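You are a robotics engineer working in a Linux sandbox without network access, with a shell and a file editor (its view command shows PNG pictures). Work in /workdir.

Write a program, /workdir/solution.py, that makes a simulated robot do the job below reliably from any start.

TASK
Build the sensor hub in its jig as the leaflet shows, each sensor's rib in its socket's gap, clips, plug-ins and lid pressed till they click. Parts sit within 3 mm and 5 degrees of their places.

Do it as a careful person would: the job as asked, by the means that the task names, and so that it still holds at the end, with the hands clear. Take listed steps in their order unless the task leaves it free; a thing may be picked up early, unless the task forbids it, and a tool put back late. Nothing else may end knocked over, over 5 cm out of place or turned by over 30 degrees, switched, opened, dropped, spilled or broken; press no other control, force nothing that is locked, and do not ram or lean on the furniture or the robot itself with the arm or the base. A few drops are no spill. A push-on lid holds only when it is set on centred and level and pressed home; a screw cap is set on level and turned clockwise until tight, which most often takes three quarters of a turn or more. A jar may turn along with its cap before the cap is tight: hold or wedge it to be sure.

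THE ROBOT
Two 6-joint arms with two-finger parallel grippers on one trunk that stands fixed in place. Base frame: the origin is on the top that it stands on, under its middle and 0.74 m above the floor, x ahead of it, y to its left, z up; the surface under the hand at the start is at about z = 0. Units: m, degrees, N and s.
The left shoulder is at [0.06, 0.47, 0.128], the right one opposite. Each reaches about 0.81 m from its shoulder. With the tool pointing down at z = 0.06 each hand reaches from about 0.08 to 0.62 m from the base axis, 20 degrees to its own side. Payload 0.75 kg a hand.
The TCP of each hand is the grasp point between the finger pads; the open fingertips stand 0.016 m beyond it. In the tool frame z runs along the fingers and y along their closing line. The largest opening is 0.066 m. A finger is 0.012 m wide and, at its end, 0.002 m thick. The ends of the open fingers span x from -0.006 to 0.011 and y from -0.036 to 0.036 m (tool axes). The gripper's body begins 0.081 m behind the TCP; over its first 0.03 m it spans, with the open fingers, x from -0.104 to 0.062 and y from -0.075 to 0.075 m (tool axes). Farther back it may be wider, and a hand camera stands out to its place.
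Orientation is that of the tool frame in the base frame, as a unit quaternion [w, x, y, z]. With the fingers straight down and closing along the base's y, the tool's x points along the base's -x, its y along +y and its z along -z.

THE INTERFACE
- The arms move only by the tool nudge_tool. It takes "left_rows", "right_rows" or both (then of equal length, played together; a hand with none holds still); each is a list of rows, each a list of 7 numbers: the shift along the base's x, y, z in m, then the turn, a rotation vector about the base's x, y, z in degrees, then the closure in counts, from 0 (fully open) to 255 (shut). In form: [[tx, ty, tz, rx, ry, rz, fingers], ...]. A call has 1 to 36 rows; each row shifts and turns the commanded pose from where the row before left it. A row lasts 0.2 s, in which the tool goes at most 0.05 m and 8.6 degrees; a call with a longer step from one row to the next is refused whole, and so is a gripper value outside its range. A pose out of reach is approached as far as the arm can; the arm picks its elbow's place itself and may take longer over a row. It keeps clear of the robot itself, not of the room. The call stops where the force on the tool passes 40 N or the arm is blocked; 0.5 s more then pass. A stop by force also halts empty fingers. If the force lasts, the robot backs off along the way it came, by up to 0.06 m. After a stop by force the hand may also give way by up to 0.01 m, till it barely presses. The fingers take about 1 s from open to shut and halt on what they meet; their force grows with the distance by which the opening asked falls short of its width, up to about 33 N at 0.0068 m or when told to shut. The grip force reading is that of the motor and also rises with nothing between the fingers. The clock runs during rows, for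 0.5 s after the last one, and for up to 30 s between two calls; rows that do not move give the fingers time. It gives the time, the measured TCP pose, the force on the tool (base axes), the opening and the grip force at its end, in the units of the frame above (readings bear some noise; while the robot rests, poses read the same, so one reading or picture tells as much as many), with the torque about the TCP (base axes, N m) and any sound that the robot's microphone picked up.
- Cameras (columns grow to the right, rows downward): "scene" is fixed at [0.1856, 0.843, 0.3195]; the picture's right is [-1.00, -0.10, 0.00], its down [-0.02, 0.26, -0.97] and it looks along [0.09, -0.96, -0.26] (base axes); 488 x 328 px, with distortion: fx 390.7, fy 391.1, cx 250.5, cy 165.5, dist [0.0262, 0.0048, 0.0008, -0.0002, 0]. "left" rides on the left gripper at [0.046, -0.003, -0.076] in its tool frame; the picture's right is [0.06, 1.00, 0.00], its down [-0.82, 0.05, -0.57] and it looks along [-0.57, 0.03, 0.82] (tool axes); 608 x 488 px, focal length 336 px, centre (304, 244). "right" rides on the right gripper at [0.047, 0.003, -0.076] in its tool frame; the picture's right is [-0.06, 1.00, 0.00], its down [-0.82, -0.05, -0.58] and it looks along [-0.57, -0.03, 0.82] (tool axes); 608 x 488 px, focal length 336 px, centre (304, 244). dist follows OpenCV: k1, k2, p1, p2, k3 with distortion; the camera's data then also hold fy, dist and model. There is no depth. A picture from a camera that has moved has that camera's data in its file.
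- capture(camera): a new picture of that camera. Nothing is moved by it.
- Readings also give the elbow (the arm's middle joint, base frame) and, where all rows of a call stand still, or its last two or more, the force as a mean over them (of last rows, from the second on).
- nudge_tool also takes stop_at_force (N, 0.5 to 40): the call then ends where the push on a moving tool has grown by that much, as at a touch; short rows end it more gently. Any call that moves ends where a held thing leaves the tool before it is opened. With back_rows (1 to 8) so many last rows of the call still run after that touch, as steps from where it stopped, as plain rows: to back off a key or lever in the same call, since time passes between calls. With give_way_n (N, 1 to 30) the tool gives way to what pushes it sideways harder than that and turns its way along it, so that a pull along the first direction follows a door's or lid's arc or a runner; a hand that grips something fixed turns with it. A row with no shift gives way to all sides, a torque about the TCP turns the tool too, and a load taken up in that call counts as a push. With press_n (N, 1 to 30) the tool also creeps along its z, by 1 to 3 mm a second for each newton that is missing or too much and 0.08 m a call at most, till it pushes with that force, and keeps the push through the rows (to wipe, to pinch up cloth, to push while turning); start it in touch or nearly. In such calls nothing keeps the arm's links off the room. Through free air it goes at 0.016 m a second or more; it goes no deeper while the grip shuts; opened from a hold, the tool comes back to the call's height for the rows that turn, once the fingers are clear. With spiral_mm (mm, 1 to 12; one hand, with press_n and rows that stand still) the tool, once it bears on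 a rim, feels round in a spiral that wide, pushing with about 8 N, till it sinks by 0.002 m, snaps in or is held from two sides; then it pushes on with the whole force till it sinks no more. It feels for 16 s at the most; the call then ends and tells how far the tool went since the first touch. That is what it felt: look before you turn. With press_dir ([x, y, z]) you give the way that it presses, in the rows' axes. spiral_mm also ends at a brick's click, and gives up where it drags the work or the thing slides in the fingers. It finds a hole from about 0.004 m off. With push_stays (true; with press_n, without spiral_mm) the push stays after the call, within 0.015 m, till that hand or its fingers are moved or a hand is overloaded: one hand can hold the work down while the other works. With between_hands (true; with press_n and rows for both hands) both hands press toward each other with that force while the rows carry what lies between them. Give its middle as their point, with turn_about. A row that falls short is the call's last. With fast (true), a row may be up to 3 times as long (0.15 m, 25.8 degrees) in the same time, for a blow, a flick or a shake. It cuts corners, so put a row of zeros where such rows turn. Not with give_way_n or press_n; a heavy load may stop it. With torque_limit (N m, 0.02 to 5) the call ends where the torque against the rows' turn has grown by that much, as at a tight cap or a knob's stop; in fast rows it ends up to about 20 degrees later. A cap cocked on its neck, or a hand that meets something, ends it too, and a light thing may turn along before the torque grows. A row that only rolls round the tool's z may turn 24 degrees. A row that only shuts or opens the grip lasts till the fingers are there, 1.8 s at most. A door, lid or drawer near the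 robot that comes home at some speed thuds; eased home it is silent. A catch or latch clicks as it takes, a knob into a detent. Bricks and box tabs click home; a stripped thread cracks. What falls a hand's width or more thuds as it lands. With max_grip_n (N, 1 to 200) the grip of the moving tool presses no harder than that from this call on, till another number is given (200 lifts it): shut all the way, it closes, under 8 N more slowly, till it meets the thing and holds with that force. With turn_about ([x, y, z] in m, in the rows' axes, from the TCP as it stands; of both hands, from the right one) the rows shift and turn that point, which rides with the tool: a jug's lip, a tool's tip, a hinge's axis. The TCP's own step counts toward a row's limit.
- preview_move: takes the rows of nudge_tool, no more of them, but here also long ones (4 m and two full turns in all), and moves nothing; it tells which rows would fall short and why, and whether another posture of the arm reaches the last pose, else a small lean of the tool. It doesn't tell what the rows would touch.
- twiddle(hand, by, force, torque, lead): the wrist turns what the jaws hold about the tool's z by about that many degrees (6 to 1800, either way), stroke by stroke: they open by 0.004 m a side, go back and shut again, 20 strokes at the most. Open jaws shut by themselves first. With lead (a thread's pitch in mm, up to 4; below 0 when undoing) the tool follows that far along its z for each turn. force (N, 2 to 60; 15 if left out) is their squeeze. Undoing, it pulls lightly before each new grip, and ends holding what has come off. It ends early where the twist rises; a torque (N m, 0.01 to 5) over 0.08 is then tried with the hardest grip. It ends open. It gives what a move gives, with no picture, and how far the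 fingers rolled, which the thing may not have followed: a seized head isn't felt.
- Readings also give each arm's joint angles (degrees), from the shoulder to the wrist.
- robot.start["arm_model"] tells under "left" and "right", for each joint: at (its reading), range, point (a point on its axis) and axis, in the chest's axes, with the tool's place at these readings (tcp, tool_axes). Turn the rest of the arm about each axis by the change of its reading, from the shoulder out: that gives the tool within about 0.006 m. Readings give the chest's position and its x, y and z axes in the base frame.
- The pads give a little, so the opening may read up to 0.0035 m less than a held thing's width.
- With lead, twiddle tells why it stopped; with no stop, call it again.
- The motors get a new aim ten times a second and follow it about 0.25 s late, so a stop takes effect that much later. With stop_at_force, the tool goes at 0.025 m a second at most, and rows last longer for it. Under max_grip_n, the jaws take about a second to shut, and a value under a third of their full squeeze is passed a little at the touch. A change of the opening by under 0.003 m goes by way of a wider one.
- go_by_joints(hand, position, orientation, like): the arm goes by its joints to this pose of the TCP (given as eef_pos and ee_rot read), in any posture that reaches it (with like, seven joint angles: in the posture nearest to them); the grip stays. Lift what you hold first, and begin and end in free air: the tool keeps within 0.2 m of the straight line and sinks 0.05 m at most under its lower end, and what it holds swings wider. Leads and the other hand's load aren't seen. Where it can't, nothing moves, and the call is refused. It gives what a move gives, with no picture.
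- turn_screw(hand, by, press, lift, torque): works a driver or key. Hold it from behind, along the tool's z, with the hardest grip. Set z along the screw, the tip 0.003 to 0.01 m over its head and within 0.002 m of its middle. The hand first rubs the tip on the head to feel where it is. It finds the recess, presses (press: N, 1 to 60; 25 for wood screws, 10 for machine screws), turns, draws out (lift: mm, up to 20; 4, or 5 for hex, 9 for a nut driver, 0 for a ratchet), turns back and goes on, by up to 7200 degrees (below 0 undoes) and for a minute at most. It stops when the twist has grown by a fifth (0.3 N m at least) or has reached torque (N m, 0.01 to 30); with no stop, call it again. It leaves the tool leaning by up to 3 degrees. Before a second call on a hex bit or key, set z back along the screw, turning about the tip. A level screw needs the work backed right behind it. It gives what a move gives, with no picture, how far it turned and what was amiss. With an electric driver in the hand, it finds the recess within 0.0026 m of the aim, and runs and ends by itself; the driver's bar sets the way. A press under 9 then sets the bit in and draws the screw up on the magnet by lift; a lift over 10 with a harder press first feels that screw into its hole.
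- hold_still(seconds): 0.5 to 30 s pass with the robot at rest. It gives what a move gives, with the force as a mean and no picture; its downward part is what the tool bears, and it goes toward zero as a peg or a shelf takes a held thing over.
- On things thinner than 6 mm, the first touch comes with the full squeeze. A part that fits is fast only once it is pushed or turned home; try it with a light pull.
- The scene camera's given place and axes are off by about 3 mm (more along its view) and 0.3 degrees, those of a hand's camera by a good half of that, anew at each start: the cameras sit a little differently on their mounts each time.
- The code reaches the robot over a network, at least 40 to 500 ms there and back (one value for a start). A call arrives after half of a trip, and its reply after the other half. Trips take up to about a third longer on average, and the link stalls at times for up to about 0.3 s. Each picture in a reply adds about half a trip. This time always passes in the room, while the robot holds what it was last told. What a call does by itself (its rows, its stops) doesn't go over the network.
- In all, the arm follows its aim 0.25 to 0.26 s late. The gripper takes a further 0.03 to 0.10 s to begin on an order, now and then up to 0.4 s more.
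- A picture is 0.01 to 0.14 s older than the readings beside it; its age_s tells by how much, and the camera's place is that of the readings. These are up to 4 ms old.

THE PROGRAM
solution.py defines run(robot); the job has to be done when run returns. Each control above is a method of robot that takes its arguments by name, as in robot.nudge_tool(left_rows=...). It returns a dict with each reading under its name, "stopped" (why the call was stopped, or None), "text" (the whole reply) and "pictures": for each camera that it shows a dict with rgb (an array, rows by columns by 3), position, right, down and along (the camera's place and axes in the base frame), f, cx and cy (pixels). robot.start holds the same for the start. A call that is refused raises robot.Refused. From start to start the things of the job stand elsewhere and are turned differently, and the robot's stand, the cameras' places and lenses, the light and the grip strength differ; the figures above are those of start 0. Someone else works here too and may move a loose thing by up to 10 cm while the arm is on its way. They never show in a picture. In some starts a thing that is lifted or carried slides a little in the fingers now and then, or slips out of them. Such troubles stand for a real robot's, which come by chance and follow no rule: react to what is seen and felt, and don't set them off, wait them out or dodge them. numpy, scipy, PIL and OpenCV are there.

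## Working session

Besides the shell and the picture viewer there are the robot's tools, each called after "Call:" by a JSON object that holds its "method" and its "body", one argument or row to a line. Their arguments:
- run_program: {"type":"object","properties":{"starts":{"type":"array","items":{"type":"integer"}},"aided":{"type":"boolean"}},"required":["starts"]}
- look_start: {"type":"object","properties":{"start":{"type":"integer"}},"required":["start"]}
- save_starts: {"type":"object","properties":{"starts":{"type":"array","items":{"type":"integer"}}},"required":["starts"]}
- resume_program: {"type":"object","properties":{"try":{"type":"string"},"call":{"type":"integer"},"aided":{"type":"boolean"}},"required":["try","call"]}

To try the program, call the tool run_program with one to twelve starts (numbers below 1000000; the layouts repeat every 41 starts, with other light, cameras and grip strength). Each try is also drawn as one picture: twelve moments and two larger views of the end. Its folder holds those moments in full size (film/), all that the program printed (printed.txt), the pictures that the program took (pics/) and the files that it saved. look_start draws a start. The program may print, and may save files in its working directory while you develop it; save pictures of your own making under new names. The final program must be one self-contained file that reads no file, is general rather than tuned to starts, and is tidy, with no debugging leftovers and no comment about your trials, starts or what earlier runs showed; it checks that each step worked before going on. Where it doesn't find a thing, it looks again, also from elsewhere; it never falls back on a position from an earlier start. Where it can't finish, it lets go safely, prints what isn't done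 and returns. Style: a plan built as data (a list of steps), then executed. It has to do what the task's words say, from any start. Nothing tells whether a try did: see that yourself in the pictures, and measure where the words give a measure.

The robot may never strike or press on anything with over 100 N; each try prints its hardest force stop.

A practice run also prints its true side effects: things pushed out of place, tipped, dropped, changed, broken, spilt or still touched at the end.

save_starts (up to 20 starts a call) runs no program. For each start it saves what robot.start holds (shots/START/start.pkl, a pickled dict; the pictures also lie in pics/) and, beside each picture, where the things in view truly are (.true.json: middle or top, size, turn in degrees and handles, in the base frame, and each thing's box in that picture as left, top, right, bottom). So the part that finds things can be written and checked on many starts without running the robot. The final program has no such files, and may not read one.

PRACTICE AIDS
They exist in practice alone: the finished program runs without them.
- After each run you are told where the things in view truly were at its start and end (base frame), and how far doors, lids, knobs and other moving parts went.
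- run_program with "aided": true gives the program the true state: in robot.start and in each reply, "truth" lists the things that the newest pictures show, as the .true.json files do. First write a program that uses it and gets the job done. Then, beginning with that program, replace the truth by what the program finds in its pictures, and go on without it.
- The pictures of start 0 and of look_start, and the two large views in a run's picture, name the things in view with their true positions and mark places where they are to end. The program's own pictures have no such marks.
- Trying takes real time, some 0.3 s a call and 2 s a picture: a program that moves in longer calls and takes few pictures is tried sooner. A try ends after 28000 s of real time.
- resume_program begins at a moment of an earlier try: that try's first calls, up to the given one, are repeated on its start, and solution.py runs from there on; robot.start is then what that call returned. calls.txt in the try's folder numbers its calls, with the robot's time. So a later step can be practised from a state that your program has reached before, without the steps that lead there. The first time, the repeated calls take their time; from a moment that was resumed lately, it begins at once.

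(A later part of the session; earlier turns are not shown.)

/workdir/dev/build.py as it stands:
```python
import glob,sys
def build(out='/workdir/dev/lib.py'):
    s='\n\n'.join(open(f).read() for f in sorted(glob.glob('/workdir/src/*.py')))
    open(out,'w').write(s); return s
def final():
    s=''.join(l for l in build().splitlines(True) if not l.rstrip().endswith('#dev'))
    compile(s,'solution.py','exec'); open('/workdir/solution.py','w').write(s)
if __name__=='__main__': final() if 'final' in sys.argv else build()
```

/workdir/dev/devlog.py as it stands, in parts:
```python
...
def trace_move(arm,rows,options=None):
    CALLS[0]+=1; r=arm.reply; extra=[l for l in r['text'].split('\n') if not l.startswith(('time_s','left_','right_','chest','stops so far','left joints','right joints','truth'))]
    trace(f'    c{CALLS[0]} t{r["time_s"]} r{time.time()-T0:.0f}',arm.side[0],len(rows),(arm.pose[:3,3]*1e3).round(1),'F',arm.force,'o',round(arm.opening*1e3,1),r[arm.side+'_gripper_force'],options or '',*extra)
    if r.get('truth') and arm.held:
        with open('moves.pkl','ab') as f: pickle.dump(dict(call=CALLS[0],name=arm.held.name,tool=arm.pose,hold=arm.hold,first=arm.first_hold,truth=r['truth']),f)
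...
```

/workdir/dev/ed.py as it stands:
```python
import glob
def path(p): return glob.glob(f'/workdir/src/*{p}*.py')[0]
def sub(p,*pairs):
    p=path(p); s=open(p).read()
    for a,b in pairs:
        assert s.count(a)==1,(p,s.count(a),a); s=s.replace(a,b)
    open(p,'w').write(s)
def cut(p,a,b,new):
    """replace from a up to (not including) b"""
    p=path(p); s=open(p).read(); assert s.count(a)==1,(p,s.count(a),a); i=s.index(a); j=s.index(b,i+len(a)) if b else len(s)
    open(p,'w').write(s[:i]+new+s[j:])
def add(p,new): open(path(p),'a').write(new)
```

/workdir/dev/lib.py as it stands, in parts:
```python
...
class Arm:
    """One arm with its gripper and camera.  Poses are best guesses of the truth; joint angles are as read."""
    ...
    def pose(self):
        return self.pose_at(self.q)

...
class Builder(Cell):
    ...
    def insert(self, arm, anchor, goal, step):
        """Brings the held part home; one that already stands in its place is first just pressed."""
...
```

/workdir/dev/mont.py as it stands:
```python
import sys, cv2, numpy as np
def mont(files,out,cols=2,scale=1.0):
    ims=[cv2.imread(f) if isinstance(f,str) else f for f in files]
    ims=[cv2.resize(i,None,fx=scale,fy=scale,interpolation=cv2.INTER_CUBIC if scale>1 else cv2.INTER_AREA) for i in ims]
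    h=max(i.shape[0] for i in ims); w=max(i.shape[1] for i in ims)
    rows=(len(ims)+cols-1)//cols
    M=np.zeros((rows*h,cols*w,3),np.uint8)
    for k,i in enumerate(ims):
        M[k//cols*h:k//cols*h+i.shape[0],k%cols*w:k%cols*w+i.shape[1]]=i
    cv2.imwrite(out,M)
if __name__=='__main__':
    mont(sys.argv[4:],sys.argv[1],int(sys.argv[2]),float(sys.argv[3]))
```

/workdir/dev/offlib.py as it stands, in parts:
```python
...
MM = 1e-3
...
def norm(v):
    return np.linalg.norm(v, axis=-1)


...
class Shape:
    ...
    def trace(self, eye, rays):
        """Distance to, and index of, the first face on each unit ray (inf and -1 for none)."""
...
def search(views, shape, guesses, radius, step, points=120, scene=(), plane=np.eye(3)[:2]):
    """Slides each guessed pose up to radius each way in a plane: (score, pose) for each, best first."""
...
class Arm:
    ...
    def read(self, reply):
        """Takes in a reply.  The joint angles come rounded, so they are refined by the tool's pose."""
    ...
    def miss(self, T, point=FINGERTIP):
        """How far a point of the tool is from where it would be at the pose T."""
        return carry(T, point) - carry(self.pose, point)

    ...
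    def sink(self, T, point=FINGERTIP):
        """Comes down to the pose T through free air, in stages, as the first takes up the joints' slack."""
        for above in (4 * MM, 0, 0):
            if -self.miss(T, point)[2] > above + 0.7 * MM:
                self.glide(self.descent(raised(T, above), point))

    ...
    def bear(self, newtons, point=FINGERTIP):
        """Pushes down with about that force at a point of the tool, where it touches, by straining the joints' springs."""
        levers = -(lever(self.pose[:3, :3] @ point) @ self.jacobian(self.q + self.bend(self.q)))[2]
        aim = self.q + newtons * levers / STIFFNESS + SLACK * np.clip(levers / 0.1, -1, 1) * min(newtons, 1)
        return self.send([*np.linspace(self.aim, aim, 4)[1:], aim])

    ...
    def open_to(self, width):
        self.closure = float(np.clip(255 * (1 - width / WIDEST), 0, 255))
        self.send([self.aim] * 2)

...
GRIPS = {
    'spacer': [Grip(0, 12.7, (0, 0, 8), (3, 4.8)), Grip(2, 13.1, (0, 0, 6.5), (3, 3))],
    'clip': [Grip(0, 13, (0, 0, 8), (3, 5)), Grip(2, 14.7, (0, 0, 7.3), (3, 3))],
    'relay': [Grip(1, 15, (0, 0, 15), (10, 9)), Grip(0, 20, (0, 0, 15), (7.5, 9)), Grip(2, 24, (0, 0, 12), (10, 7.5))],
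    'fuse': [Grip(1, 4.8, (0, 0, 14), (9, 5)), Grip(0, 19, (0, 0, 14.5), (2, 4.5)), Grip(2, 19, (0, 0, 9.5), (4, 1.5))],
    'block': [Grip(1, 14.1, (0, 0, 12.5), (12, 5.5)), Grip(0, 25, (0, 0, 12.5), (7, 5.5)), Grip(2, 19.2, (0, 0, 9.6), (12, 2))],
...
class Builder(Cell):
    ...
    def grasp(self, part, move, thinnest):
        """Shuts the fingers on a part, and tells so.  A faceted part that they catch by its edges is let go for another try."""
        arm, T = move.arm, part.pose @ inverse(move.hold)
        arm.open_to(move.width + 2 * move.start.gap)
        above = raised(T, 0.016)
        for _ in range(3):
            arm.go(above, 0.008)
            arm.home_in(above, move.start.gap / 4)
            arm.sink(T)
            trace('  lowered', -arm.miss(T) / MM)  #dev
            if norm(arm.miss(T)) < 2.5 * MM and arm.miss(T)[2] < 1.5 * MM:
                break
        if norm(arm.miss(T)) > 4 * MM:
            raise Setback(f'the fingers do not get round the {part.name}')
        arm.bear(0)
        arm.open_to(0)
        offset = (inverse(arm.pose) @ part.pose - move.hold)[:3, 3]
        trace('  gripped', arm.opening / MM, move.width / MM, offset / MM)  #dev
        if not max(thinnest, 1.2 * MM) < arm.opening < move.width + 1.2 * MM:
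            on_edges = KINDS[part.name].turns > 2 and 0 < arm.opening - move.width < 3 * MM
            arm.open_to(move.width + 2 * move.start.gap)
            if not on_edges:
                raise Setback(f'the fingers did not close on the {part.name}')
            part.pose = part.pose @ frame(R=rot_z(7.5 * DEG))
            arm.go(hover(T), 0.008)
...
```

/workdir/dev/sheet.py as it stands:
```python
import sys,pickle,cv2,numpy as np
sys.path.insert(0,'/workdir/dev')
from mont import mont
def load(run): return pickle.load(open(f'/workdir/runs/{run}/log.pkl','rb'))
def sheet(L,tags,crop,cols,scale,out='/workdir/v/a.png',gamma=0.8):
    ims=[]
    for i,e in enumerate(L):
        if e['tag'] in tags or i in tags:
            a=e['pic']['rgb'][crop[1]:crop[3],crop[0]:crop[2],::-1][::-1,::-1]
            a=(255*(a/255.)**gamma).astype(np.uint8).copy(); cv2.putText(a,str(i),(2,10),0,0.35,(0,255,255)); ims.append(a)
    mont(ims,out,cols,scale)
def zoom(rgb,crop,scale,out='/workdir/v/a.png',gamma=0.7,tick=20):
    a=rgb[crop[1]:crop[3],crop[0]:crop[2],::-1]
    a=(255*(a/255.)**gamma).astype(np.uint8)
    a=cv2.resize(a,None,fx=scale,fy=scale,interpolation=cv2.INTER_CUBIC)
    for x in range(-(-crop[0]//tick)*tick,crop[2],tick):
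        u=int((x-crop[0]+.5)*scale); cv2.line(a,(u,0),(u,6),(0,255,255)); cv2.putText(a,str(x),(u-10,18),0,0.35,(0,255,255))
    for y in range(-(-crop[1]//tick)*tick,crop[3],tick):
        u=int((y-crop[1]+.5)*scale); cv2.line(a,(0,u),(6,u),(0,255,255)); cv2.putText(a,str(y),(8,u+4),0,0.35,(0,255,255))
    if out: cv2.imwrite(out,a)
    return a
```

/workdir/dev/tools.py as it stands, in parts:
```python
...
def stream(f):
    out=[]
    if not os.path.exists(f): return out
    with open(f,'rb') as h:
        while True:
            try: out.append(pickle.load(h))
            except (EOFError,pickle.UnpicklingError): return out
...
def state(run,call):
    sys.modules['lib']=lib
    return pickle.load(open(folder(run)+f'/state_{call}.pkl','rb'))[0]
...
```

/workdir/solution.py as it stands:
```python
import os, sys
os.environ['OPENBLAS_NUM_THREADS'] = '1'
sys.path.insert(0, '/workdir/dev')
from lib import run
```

```bash
cd /workdir/dev; cat > t.py <<'E'
from tools import *
import collections
for d in sorted(glob.glob('/workdir/runs/0[12]*')):
    if d[14:17] not in('016','019','020','021','024'): continue
    bad=[]
    for e in stream(d+'/views.pkl'):
        tr=e['truth']; tr=tr['things'] if isinstance(tr,dict) else tr
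        for t in tr or []:
            if t['name']=='hub base' and (t['tilt']>0 or t['centre'][2]>0.0235): bad.append((e['id'],t['tilt']))
    if bad: print(d[14:],bad)
E
python3 t.py; python3 - <<'E'
import glob,re,numpy as np
Z=[];P=[]
for d in sorted(glob.glob('/workdir/runs/0[12]*')):
    if d[14:17] not in('016','019','020','021','024'): continue
    name=None;low=None;cur=None
    for l in open(d+'/log.txt'):
        v=lambda: np.array(re.search(r'\[(.*?)\]',l)[1].split(),float)
        if l.startswith('MOVE'): name=l.split()[1]
        if l.startswith('  lowered'): low=v()[2]
        if l.startswith('  gripped'): cur=dict(run=d[14:],name=name,low=low,z=v()[2],tries=[]); Z.append(cur)
        if l.startswith('  hover') and cur: cur['tries'].append([])
        if (l.startswith('  press') or l.startswith('  down')) and cur and cur['tries']: cur['tries'][-1].append(round(float(v()[2]),1))
z=np.array([c['z'] for c in Z]); lo=np.array([c['low'] for c in Z])
print(len(z),np.percentile(z,[0,.5,1,5,25,50,75,95,99,100]).round(1)); print('sank in bear0',np.percentile(z-lo,[0,.5,1,5,25,50,75,95,99,100]).round(1))
for c in Z:
    if len(c['tries'])>1 or c['z']<-2.2: print(c['run'],c['name'],c['low'],c['z'],str(c['tries'][:3])[:130])
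E
```

```text
1024 [-3.9 -2.8 -2.4 -1.4 -0.6 -0.1  0.3  1.   2.1  4.9]
sank in bear0 [-2.5 -2.1 -1.7 -0.9 -0.3 -0.1  0.1  0.7  1.8  6.1]
016_start101 clip -0.31 -0.44 [[6.7, 6.5, -1.6, -2.2, -2.2, -2.4, -2.4], [6.1, 5.8, -2.0, -2.8, -2.9, -3.1], [5.8, 4.2, 1.5, -2.8, -3.1]]
016_start101 relay 0.63 0.64 [[6.4, 6.2, 6.0], [5.5, 5.1, 4.2, 0.9]]
016_start101 sensor 0.39 0.03 [[6.3, 6.1, 2.4, 2.0, 1.7, 1.8, 1.8], [-2.1, -2.3, -2.3, -2.4, -2.5, -2.7], [-0.2, -0.5, -1.2, -1.3, -1.5, -1.7, -1.6]]
016_start101 sensor -1.88 -1.22 [[6.2, 2.5, 2.1, 0.1, -1.2, -2.3, -2.6], [7.2, 1.6, -0.5, -1.5, -3.0, -3.2], [7.9, 7.8, 7.6]]
016_start105 sensor -1.2 -1.31 [[3.7, 3.6, 3.4], [2.4, 1.2, 1.1, 1.0, 0.9, 0.8, 0.7], [3.2, 2.8, 2.5, 0.1, 0.0, 0.1, -0.0]]
016_start105 sensor -1.33 -1.21 [[1.5, 0.7, 0.7, 0.6, 0.6, 0.6, 0.6], [1.5, 0.3, 0.3, 0.1]]
016_start105 sensor -0.18 -0.32 [[2.0, 0.6, 0.4, 0.3, 0.2, 0.1, 0.1], [2.1, 0.6, 0.3, 0.2, 0.2, 0.1, 0.0], [2.8, 0.5, 0.2, 0.1, 0.0, -0.0, -0.2]]
016_start109 block -0.31 -1.19 [[0.5, 0.3, 0.3, 0.3, 0.4, 0.3, 0.3], [0.8]]
016_start110 spacer -3.15 -3.86 [[0.5]]
016_start110 sensor -0.79 -1.16 [[2.5, 2.6, 2.4, 2.2, 2.1, 2.2, 2.1], [0.9, 1.0, 0.9, 0.9, 0.9, 0.9, 0.9], [2.5, 2.4, 2.2, 2.1, 2.0, 2.0, 1.9]]
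016_start110 sensor -0.39 -1.59 [[1.9, 1.5, 1.5, 1.4, 1.1, 1.1, 1.0], [1.1, 0.1, -0.1, -0.0, -0.1]]
016_start110 sensor -0.18 -1.61 [[1.1, 1.0, 0.9, 0.9, 0.8, 0.7, 0.7], [1.1, 0.6, 0.6, 0.5, 0.5]]
016_start111 board -2.92 -2.76 [[10.0, 4.0, 0.4]]
016_start111 relay 0.41 1.24 [[4.6, 4.5, 4.0, 3.8, 3.6, 3.5, 3.4], [5.0, 4.7, 4.5, 4.3, 4.1, 3.9, 2.8], [5.3, 5.0, 5.0]]
016_start111 relay 0.3 -0.06 [[4.6, -0.7, -2.2, -2.4, -2.6, -3.0, -3.0], [2.6, -1.6, -1.9, -2.1, -2.2, -2.4, -2.5], [1.2, -1.5, -2.1, -2.4, -2.6, -2.7, -2.9]]
016_start111 relay 0.26 0.37 [[4.2, 4.2, 3.9, 3.8, 3.7, 3.0, 2.0], [5.2, 4.9, 4.9, 4.8, 4.7, 4.4, 4.2], [5.2, 5.0, 4.8, 4.6, 4.3, 4.2, 4.2]]
016_start111 relay 0.32 0.87 [[4.9, 4.6, 4.5, 4.1, 4.1, 3.8, 3.7], [5.1, 4.8, 4.3, 4.3, 4.0, 3.8, 3.8], [4.9, 4.8, 4.6, 4.5, 4.3, 4.2, 4.0]]
016_start111 relay 0.45 0.67 [[4.3, 3.6, 3.1, 3.0, 3.0, 2.7, 2.7], [5.2, 4.2, 4.2, 3.9, 3.5, 3.4, 2.6], [4.0, 3.8, 3.3, 3.5, 3.1, 3.1, 2.2]]
016_start111 fuse 1.66 1.11 [[2.0, -0.5, -1.1, -1.4, -1.4, -2.2, -2.4], [2.2, -0.6, -1.0, -1.0, -1.2, -1.4, -1.9], [5.5, 5.3, 5.0, 5.0, -1.1, -1.2, -1.8]]
016_start111 fuse 1.8 1.09 [[3.3, 3.1, 3.0, 2.9, 2.7, -4.8], [2.1, 2.0, 1.8, 1.8, 1.6, -5.0], [2.0, 0.8, -2.4]]
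016_start111 sensor -1.31 -1.65 [[1.6, 1.4, 1.4, 1.2, 1.2, 1.0, 1.0], [3.2, 1.6, 1.5, 1.4, 1.3, 1.2, 1.1], [1.5, 1.4, 1.3, 1.3, 1.2, 1.1, 1.0]]
016_start83 sensor -0.1 -0.01 [[4.6, 4.4, 4.2], [4.5, 4.4, 4.2], [1.6, 0.4]]
016_start84 clip -0.71 -0.78 [[4.7, -0.9, -2.1, -2.5, -2.7, -3.7], [1.7, -0.5]]
016_start85 relay -2.05 -2.75 [[4.1, 3.6, 0.9]]
016_start91 sensor 0.35 0.37 [[4.7, 4.4, 4.2], [1.0]]
019_start117 sensor -0.49 -0.89 [[3.1, 2.9, 2.7, 2.7, 2.6, 2.4, 0.8], [1.4, -2.4]]
019_start117 sensor -0.86 -2.23 [[4.2, 4.0, 3.8], [3.6, 0.5]]
019_start84 clip 0.45 0.86 [[8.7, 8.5], [8.5, 8.4], [8.9, 8.8]]
019_start84 sensor 0.43 0.22 [[5.9, 4.8, 3.3, 2.1, 1.3, 1.2, 1.0], [0.6, -1.6]]
019_start86 clip -0.8 -1.96 [[12.9, 12.5], [12.8, 12.9], [12.9, 12.8]]
019_start86 clip -0.59 0.23 [[12.0, 11.8], [12.0, 11.9], [11.9, 11.9]]
019_start86 clip -0.67 -0.53 [[11.2, 11.1], [11.0, 11.0], [11.4, 11.3]]
019_start86 clip -0.75 -0.75 [[12.0, 12.1], [12.1, 12.1], [12.4, 12.4]]
019_start86 clip -0.62 -0.26 [[11.9, 11.8], [12.3, 12.2], [12.5, 12.3]]
019_start86 clip -0.08 -0.0 [[12.6, 12.5], [12.8, 12.7], [12.6, 12.6]]
019_start86 clip 0.41 -0.65 [[11.9, 11.8], [11.2, 11.2], [11.7, 11.4]]
019_start86 clip -0.29 0.08 [[11.2, 11.1], [11.7, 11.7], [11.4, 11.4]]
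019_start87 relay -0.45 -2.45 [[4.2, 3.2, 2.3, 1.3, -1.1]]
019_start87 sensor -1.03 -1.11 [[3.7, 3.6, 3.6], [3.6, 0.3]]
019_start92 fuse 1.98 0.76 [[1.5, 1.0, 0.8, -2.5, -6.2], [-0.2, -6.0]]
019_start92 sensor 0.55 0.26 [[4.3, 4.3, 4.3], [2.3, -0.1]]
020_start102 spacer -0.45 -0.56 [[22.5, 22.0], [0.8]]
020_start103 sensor -0.42 -2.89 [[2.1, 0.2, 0.0, -0.0, -0.1, -0.3]]
020_start94 sensor -1.01 -2.83 [[1.4, 0.8, 0.6]]
020_start95 board -0.66 -0.42 [[10.5, 10.5], [8.6, 1.6, 1.2]]
021_start112 sensor 0.15 0.17 [[6.2, 6.2, 6.2], [3.0]]
021_start116 spacer 0.16 -2.22 [[-0.3]]
021_start118 board -1.01 -2.76 [[0.1]]
021_start118 relay -1.19 -2.41 [[5.8, 3.9, 0.6]]
021_start118 sensor -2.42 -2.27 [[-0.4]]
024_start212 relay -0.64 -2.36 [[4.7, 3.5, 3.0, -0.8]]
024_start212 fuse 0.31 0.21 [[5.2, -0.9, -1.4, -1.4, -1.5, -2.1, -3.0], [3.9, 2.4, -1.1]]
024_start218 clip -0.25 -2.69 [[0.9, 0.7, -0.1]]
024_start220 spacer -2.26 -2.52 [[0.6]]
024_start246 relay -0.67 -3.08 [[4.0, 2.8, 1.4, 1.2, 1.1, 1.0, 0.9], [6.5, 5.5, 4.4, 3.6, 3.4, 3.3, 3.2], [7.2, 7.0, 6.2]]Traceback (most recent call last):
  File "/workdir/dev/t.py", line 7, in <module>
    tr=e['truth']; tr=tr['things'] if isinstance(tr,dict) else tr
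       ~^^^^^^^^^
KeyError: 'truth'
```

```bash
cd /workdir/dev && sed -i "s/e\['truth'\]/e.get('truth')/" t.py && python3 t.py; python3 brief.py 019 | grep -v plain | cut -c1-420 | grep -v "^==" | head -30
```

```text
024_start246 [(78, 5), (79, 6), (80, 4), (84, 2), (90, 2), (91, 2), (92, 2), (104, 2), (105, 2), (106, 2)]
218 board L D 0.8 16 [10 10] g15 STRETCH ARR[30.8 32.5 48.4] | e[0.1 0.0 7.7] d[0.0 0.0 0.9] => 0.788 [0.2 -0.1 -0.2
339 clip L D 1.3 13 [-10 -10] g11.9 SLID0.778/0.767[0.6 -3.4 -0.0] | e[-0.3 -0.7 5.2] d[0.0 -1.5 3.2] SNAP p2.4 => 0.764 [0.0 -0.1 0.4
430 fuse R D 7.2 19 [48 -40] fuse R D 9.2 19 [48 -40] g0 SETBACK the fingers did not close on the fuse fuse R D 7.4 19 [48 -40] fuse R D 9.0 19 [47 -40] g0 SETBACK the fingers did not close on the fuse fuse R D 10.4 19 [48 -40] fuse R 11.5 19 [-3 -2] fuse R 12.2 19 [-8 -8] g18.1 fuse R D 7.2 19 [48 -40] g18.1 | d[0.6 0.0 4.0] p2.3 SNAP p-1.3 => 0.925 [-0.6 -0.0 0.2
1278 sensor R D 1.0 20 [0 0] g18.9 SLID0.61/0.683[0.0 2.9 -0.0] | d[0.0 -0.0 1.9] SNAP p-1.5 => 0.809 [-0.0 -0.1 0.2
999 sensor R D 1.5 10 [-0 -0] g8.8 SLID0.769/0.691[0.0 2.8 -0.0] | d[0.2 1.3 3.0] p2.9 p2.7 p2.6 p2.5 p2.3 p0.8 | d[0.3 0.8 1.4] SNAP p-2.3 => 0.805 [-0.2 -1.6 -0.4
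356 clip R 14.1 13 [50 -40] g11.9 SLID0.499/0.497[1.1 0.0 -0.0] clip R D 5.9 13 [-40 50] g11.6 SLID0.518/0.547[-0.2 -0.0 0.0] | e[2.2 2.2 8.8] p8.7 p8.5 SLID0.52/0.549[-0.0 0.0 0.0] | e[0.9 2.8 8.6] p8.5 p8.3 SLID0.523/0.549[-0.6 -0.0 0.0] | e[2.3 1.2 8.8] p8.8 p8.8 | e[-0.2 1.1 9.0] p8.9 p9.0 | e[1.0 1.2 9.2] p9.2 p9.1 | e[0.7 -0.1 8.7] p8.6 p8.5 | e[0.9 1.9 8.5] p8.6 p8.5 | e[0.5 1.7 8.9] p8.8 p8.8 SETBACK the clip
819 sensor R D 2.6 10 [-20 -20] g8.9 SLID0.48/0.462[0.4 0.0 -0.0] SLID0.494/0.443[0.3 0.0 -0.0] | d[0.6 2.2 5.8] p4.7 p3.2 p2.0 p1.2 p1.2 p1.0 POP | d[0.2 0.1 0.5] SNAP p-1.5 => 0.907 [-0.2 0.1 -0.1
202 spacer L D 1.4 12.7 [0 -0] g14.5 SETBACK the spacer has left the fingers spacer L D 6.1 12.7 [50 -40] g12 | e[-0.1 0.5 17.8] d[0.0 -0.4 0.3] => 0.776 [-0.0 -0.4 0.2
420 clip L D 1.7 13 [-0 0] SETBACK the clip is not where it was clip L D 6.5 13 [50 -40] g12 | e[0.0 0.5 2.9] d[0.3 -0.6 2.6] SNAP p1.6 => 0.9 [0.0 0.0 0.0
631 block R 1.3 28.6 [-20 -20] g27 SLID0.344/0.363[0.7 0.0 -0.0] block R D 0.6 25 [0 0] block R D 0.6 25 [0 0] block R D 0.7 14.1 [10 10] g13 | d[0. 0.9 3.7] p0.1 SNAP p-1.9 => 0.906 [-0.3 0.2 0.2
152 spacer L D 1.0 12.7 [-10 -10] SETBACK the spacer is not where it was spacer L D 1.2 12.7 [-10 -10] g11.5 | e[0.3 -0.3 20.8] d[0.0 0.4 0.8] => 0.763 [-0.2 0.4 0.0
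386 clip L 14.3 13 [50 -40] g11.9 SLID0.51/0.514[1.0 0.0 -0.0] clip L D 5.9 13 [50 -40] g11.5 | e[1.6 -2.5 12.8] p12.8 p12.4 | e[1.4 -3.2 12.9] p12.8 p12.8 | e[1.1 -3.0 12.7] p12.8 p12.7 | e[1.5 -2.1 12.9] p13.0 p12.9 | e[1.1 -2.7 12.7] p12.9 p12.8 | e[0.7 -3.0 12.6] p12.5 p12.5 | e[-0.2 -4.0 10.7] p5.4 d[-3.3 -4.6 4.0] p3.8 p3.8 p3.9 p4.0 p4.0 p3.9 | e[1.2 -1.7 12.5] p12.4 p12.4 SETBACK the clip will not go in clip 
75 spacer R D 0.7 12.7 [-0 0] SETBACK the spacer is not where it was spacer R D 0.7 12.7 [-0 0] g11.8 | e[0.0 0.3 17.5] d[0.3 1.0 1.] => 0.908 [0.2 0.4 0.4
318 board R D 1.7 16 [-20 -20] g14.8 SLID0.795/0.778[-3.3 -0.1 -18.6] SETBACK the board has slid too far in the fingers SLID0.506/0.466[0.0 -0.0 0.1] board R D 0.7 22 [-0 -0] g20.9 | e[0.4 0.2 7.5] d[-0.2 0.3 3.] p1.5 p-0.3 => 0.754 [0.1 -0.2 -0.0
179 spacer L D 1.7 12.7 [-10 -10] SETBACK the spacer is not where it was
629 block L D 0.4 25 [0 -0] SETBACK the block is not where it was block L D 0.4 25 [-0 -0] g23.8 | d[0.5 0.0 1.4] SNAP p0.3 => 0.855 [0.9 -0.2 -0.0
599 fuse R 11.3 19 [-2 -2] g18 fuse R D 7.1 19 [48 -40] g18 SLID0.519/0.513[-0.0 -0.0 0.0] | d[0.0 0.7 1.4] p0.9 p0.7 p-2.5 p-6.1 | d[0.6 0.2 -0.2] p-5.9 SETBACK the fuse goes down without a click SLID0.493/0.468[-0.3 -0.0 0.0] SLID0.982/0.958[4.7 0.6 13.3] fuse R D 7.1 19 [38 -50] g18 | d[0.0 -0.3 4.6] p2.4 SNAP p-0.3 => 0.753 [0.6 0.1 0.1
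```

```bash
cd /workdir/dev && python3 - <<'E'
from ed import *
sub('80',("""            arm.sink(T)
            trace('  lowered', -arm.miss(T) / MM)  #dev
""","""            arm.sink(T)
            arm.bear(0)
            trace('  lowered', -arm.miss(T) / MM)  #dev
"""),("""        arm.bear(0)
        arm.open_to(0)
""","""        arm.open_to(0)
"""))
E
cat > t.py <<'E'
from tools import *
L={}; n=0
for d in sorted(glob.glob('/workdir/runs/0[12]*')):
    if d[14:17] not in('016','019','020','021','024'): continue
    n+=1
    S=[l.split()[0] for l in open(d+'/states.txt')]
    b=state(d,S[0]); P=[(t.name,t.middle) for t in b.things if t.name in GRIPS]; L[int(d.split('start')[1])%41]=P
    log=open(d+'/log.txt').read().splitlines()
    for i,l in enumerate(log):
        if 'not where it was' in l:
            v=lambda l: np.array(re.search(r'\[(.*?)\]',l)[1].split(),float)
            a=[x for x in log[:i] if x.startswith('MOVE')]; name=a[-1].split()[1]
            new=[v(x) for x in log[i:] if x.startswith('MOVE '+name) and min(norm(v(x)[:2]-p[:2]/MM) for nm,p in P if nm==name)>12]
            print(d[14:],len(a),name,v(a[-1]).round(),new and ((new[0]-v(a[-1])).round(),norm(new[0]-v(a[-1])).round())); break
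print(n,len(L))
rng=np.random.default_rng(0)
for name in GRIPS:
    p=np.array([m[:2] for P in L.values() for nm,m in P if nm==name]); a=rng.uniform(0,7,(2000,1)); r=rng.uniform(.04,.1,(2000,1))
    q=p[None]+(r*np.c_[np.cos(a),np.sin(a)])[:,None]; rr=np.minimum(norm(q-(.06,.47)),norm(q-(.06,-.47)))
    print(name,[(x,round(100*(rr<x).mean(),2)) for x in (.07,.09,.105,.115,.125)],'mast',[(x,round(100*(norm(q)<x).mean(),2)) for x in (.05,.06,.07)])
E
python3 t.py
```

```text
016_start110 1 spacer [449. 177.   0.] []
016_start111 4 spacer [303. 371.   4.] (array([-28.,  10.,   0.]), np.float64(30.0))
016_start83 4 spacer [148. 180.   0.] (array([-73.,  44.,   0.]), np.float64(85.0))
016_start84 2 spacer [540. 255.   0.] []
019_start84 11 clip [ 555. -509.    6.] (array([ 3., 14.,  0.]), np.float64(14.0))
019_start85 10 clip [231. 469.   4.] (array([  5., -51.,   7.]), np.float64(51.0))
019_start86 3 spacer [ 42. 308.   0.] (array([-48.,  37.,   0.]), np.float64(61.0))
019_start87 1 spacer [102. -95.   0.] (array([-96.,  20.,   0.]), np.float64(98.0))
019_start89 4 spacer [155. 355.   0.] []
019_start90 14 block [367. 163.   0.] (array([ 70., -48.,   0.]), np.float64(85.0))
020_start103 8 clip [442.  42.   0.] (array([-10., -82.,   0.]), np.float64(82.0))
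020_start94 7 clip [142. 206.   0.] (array([ 11., 100.,   0.]), np.float64(101.0))
020_start99 2 spacer [401.  46.   0.] (array([ 20., -51.,   0.]), np.float64(55.0))
021_start115 2 spacer [459. 275.   0.] (array([-59., -72.,   0.]), np.float64(93.0))
021_start118 2 spacer [219. 454.   0.] (array([ 57., -23.,   0.]), np.float64(62.0))
021_start119 14 block [ 347. -119.    0.] (array([34., 63.,  0.]), np.float64(72.0))
024_start214 1 spacer [ 77. 254.   0.] (array([ 56., -21.,   0.]), np.float64(60.0))
024_start215 3 spacer [54. 91.  0.] (array([ 5., 68.,  0.]), np.float64(69.0))
024_start246 20 lid [ 451. -231.    0.] (array([-46., -69.,  -0.]), np.float64(83.0))
55 40
spacer [(0.07, np.float64(0.2)), (0.09, np.float64(0.61)), (0.105, np.float64(1.09)), (0.115, np.float64(1.52)), (0.125, np.float64(2.05))] mast [(0.05, np.float64(0.63)), (0.06, np.float64(0.99)), (0.07, np.float64(1.43))]
clip [(0.07, np.float64(0.26)), (0.09, np.float64(0.75)), (0.105, np.float64(1.23)), (0.115, np.float64(1.63)), (0.125, np.float64(2.08))] mast [(0.05, np.float64(0.66)), (0.06, np.float64(0.97)), (0.07, np.float64(1.29))]
relay [(0.07, np.float64(0.22)), (0.09, np.float64(0.51)), (0.105, np.float64(0.85)), (0.115, np.float64(1.1)), (0.125, np.float64(1.39))] mast [(0.05, np.float64(0.46)), (0.06, np.float64(0.69)), (0.07, np.float64(1.0))]
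fuse [(0.07, np.float64(0.37)), (0.09, np.float64(0.88)), (0.105, np.float64(1.42)), (0.115, np.float64(1.85)), (0.125, np.float64(2.32))] mast [(0.05, np.float64(0.0)), (0.06, np.float64(0.0)), (0.07, np.float64(0.0))]
block [(0.07, np.float64(0.62)), (0.09, np.float64(1.54)), (0.105, np.float64(2.45)), (0.115, np.float64(3.1)), (0.125, np.float64(3.88))] mast [(0.05, np.float64(0.93)), (0.06, np.float64(1.49)), (0.07, np.float64(2.11))]
sensor [(0.07, np.float64(0.24)), (0.09, np.float64(0.8)), (0.105, np.float64(1.48)), (0.115, np.float64(2.05)), (0.125, np.float64(2.71))] mast [(0.05, np.float64(0.67)), (0.06, np.float64(1.01)), (0.07, np.float64(1.39))]
board [(0.07, np.float64(0.05)), (0.09, np.float64(0.19)), (0.105, np.float64(0.35)), (0.115, np.float64(0.49)), (0.125, np.float64(0.61))] mast [(0.05, np.float64(0.0)), (0.06, np.float64(0.0)), (0.07, np.float64(0.0))]
lid [(0.07, np.float64(0.0)), (0.09, np.float64(0.0)), (0.105, np.float64(0.0)), (0.115, np.float64(0.0)), (0.125, np.float64(0.0))] mast [(0.05, np.float64(0.0)), (0.06, np.float64(0.0)), (0.07, np.float64(0.0))]
```

```bash
cd /workdir; cat > dev/dropstub.py <<'E'
import os, sys
os.environ['OPENBLAS_NUM_THREADS'] = '1'
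sys.path.insert(0, '/workdir/dev')
import lib, devlog, numpy as np
from lib import run
rng=np.random.default_rng(devlog.START); plain=lib.Arm.send; dropped=[-99]
def send(self, aims):
    if self.held and len(aims)>11 and devlog.N[0]-dropped[-1]>14 and rng.random()<0.3:
        dropped.append(devlog.N[0]); k=int(rng.integers(3,len(aims)-2)); n=len(aims)
        rows=self.rows(aims[:k]); rows[-1]=rows[-1][:6]+[float(255*(1-(self.opening+0.012)/0.066))]
        self.read(self.robot.nudge_tool(**{self.side+'_rows':rows[:34]+[[0]*6+[rows[-1][6]]]})); devlog.trace_move(self,rows)
        devlog.trace('DROP',self.held.name,k,n,self.pose[:3,3]*1e3)
        self.aim=aims[k-1]; self.reply=dict(self.reply,stopped='dropped '+self.held.name)
        return False
    return plain(self,aims)
lib.Arm.send=send
E
python3 dev/build.py; cp dev/dropstub.py solution.py
```

```text
(no output)
```

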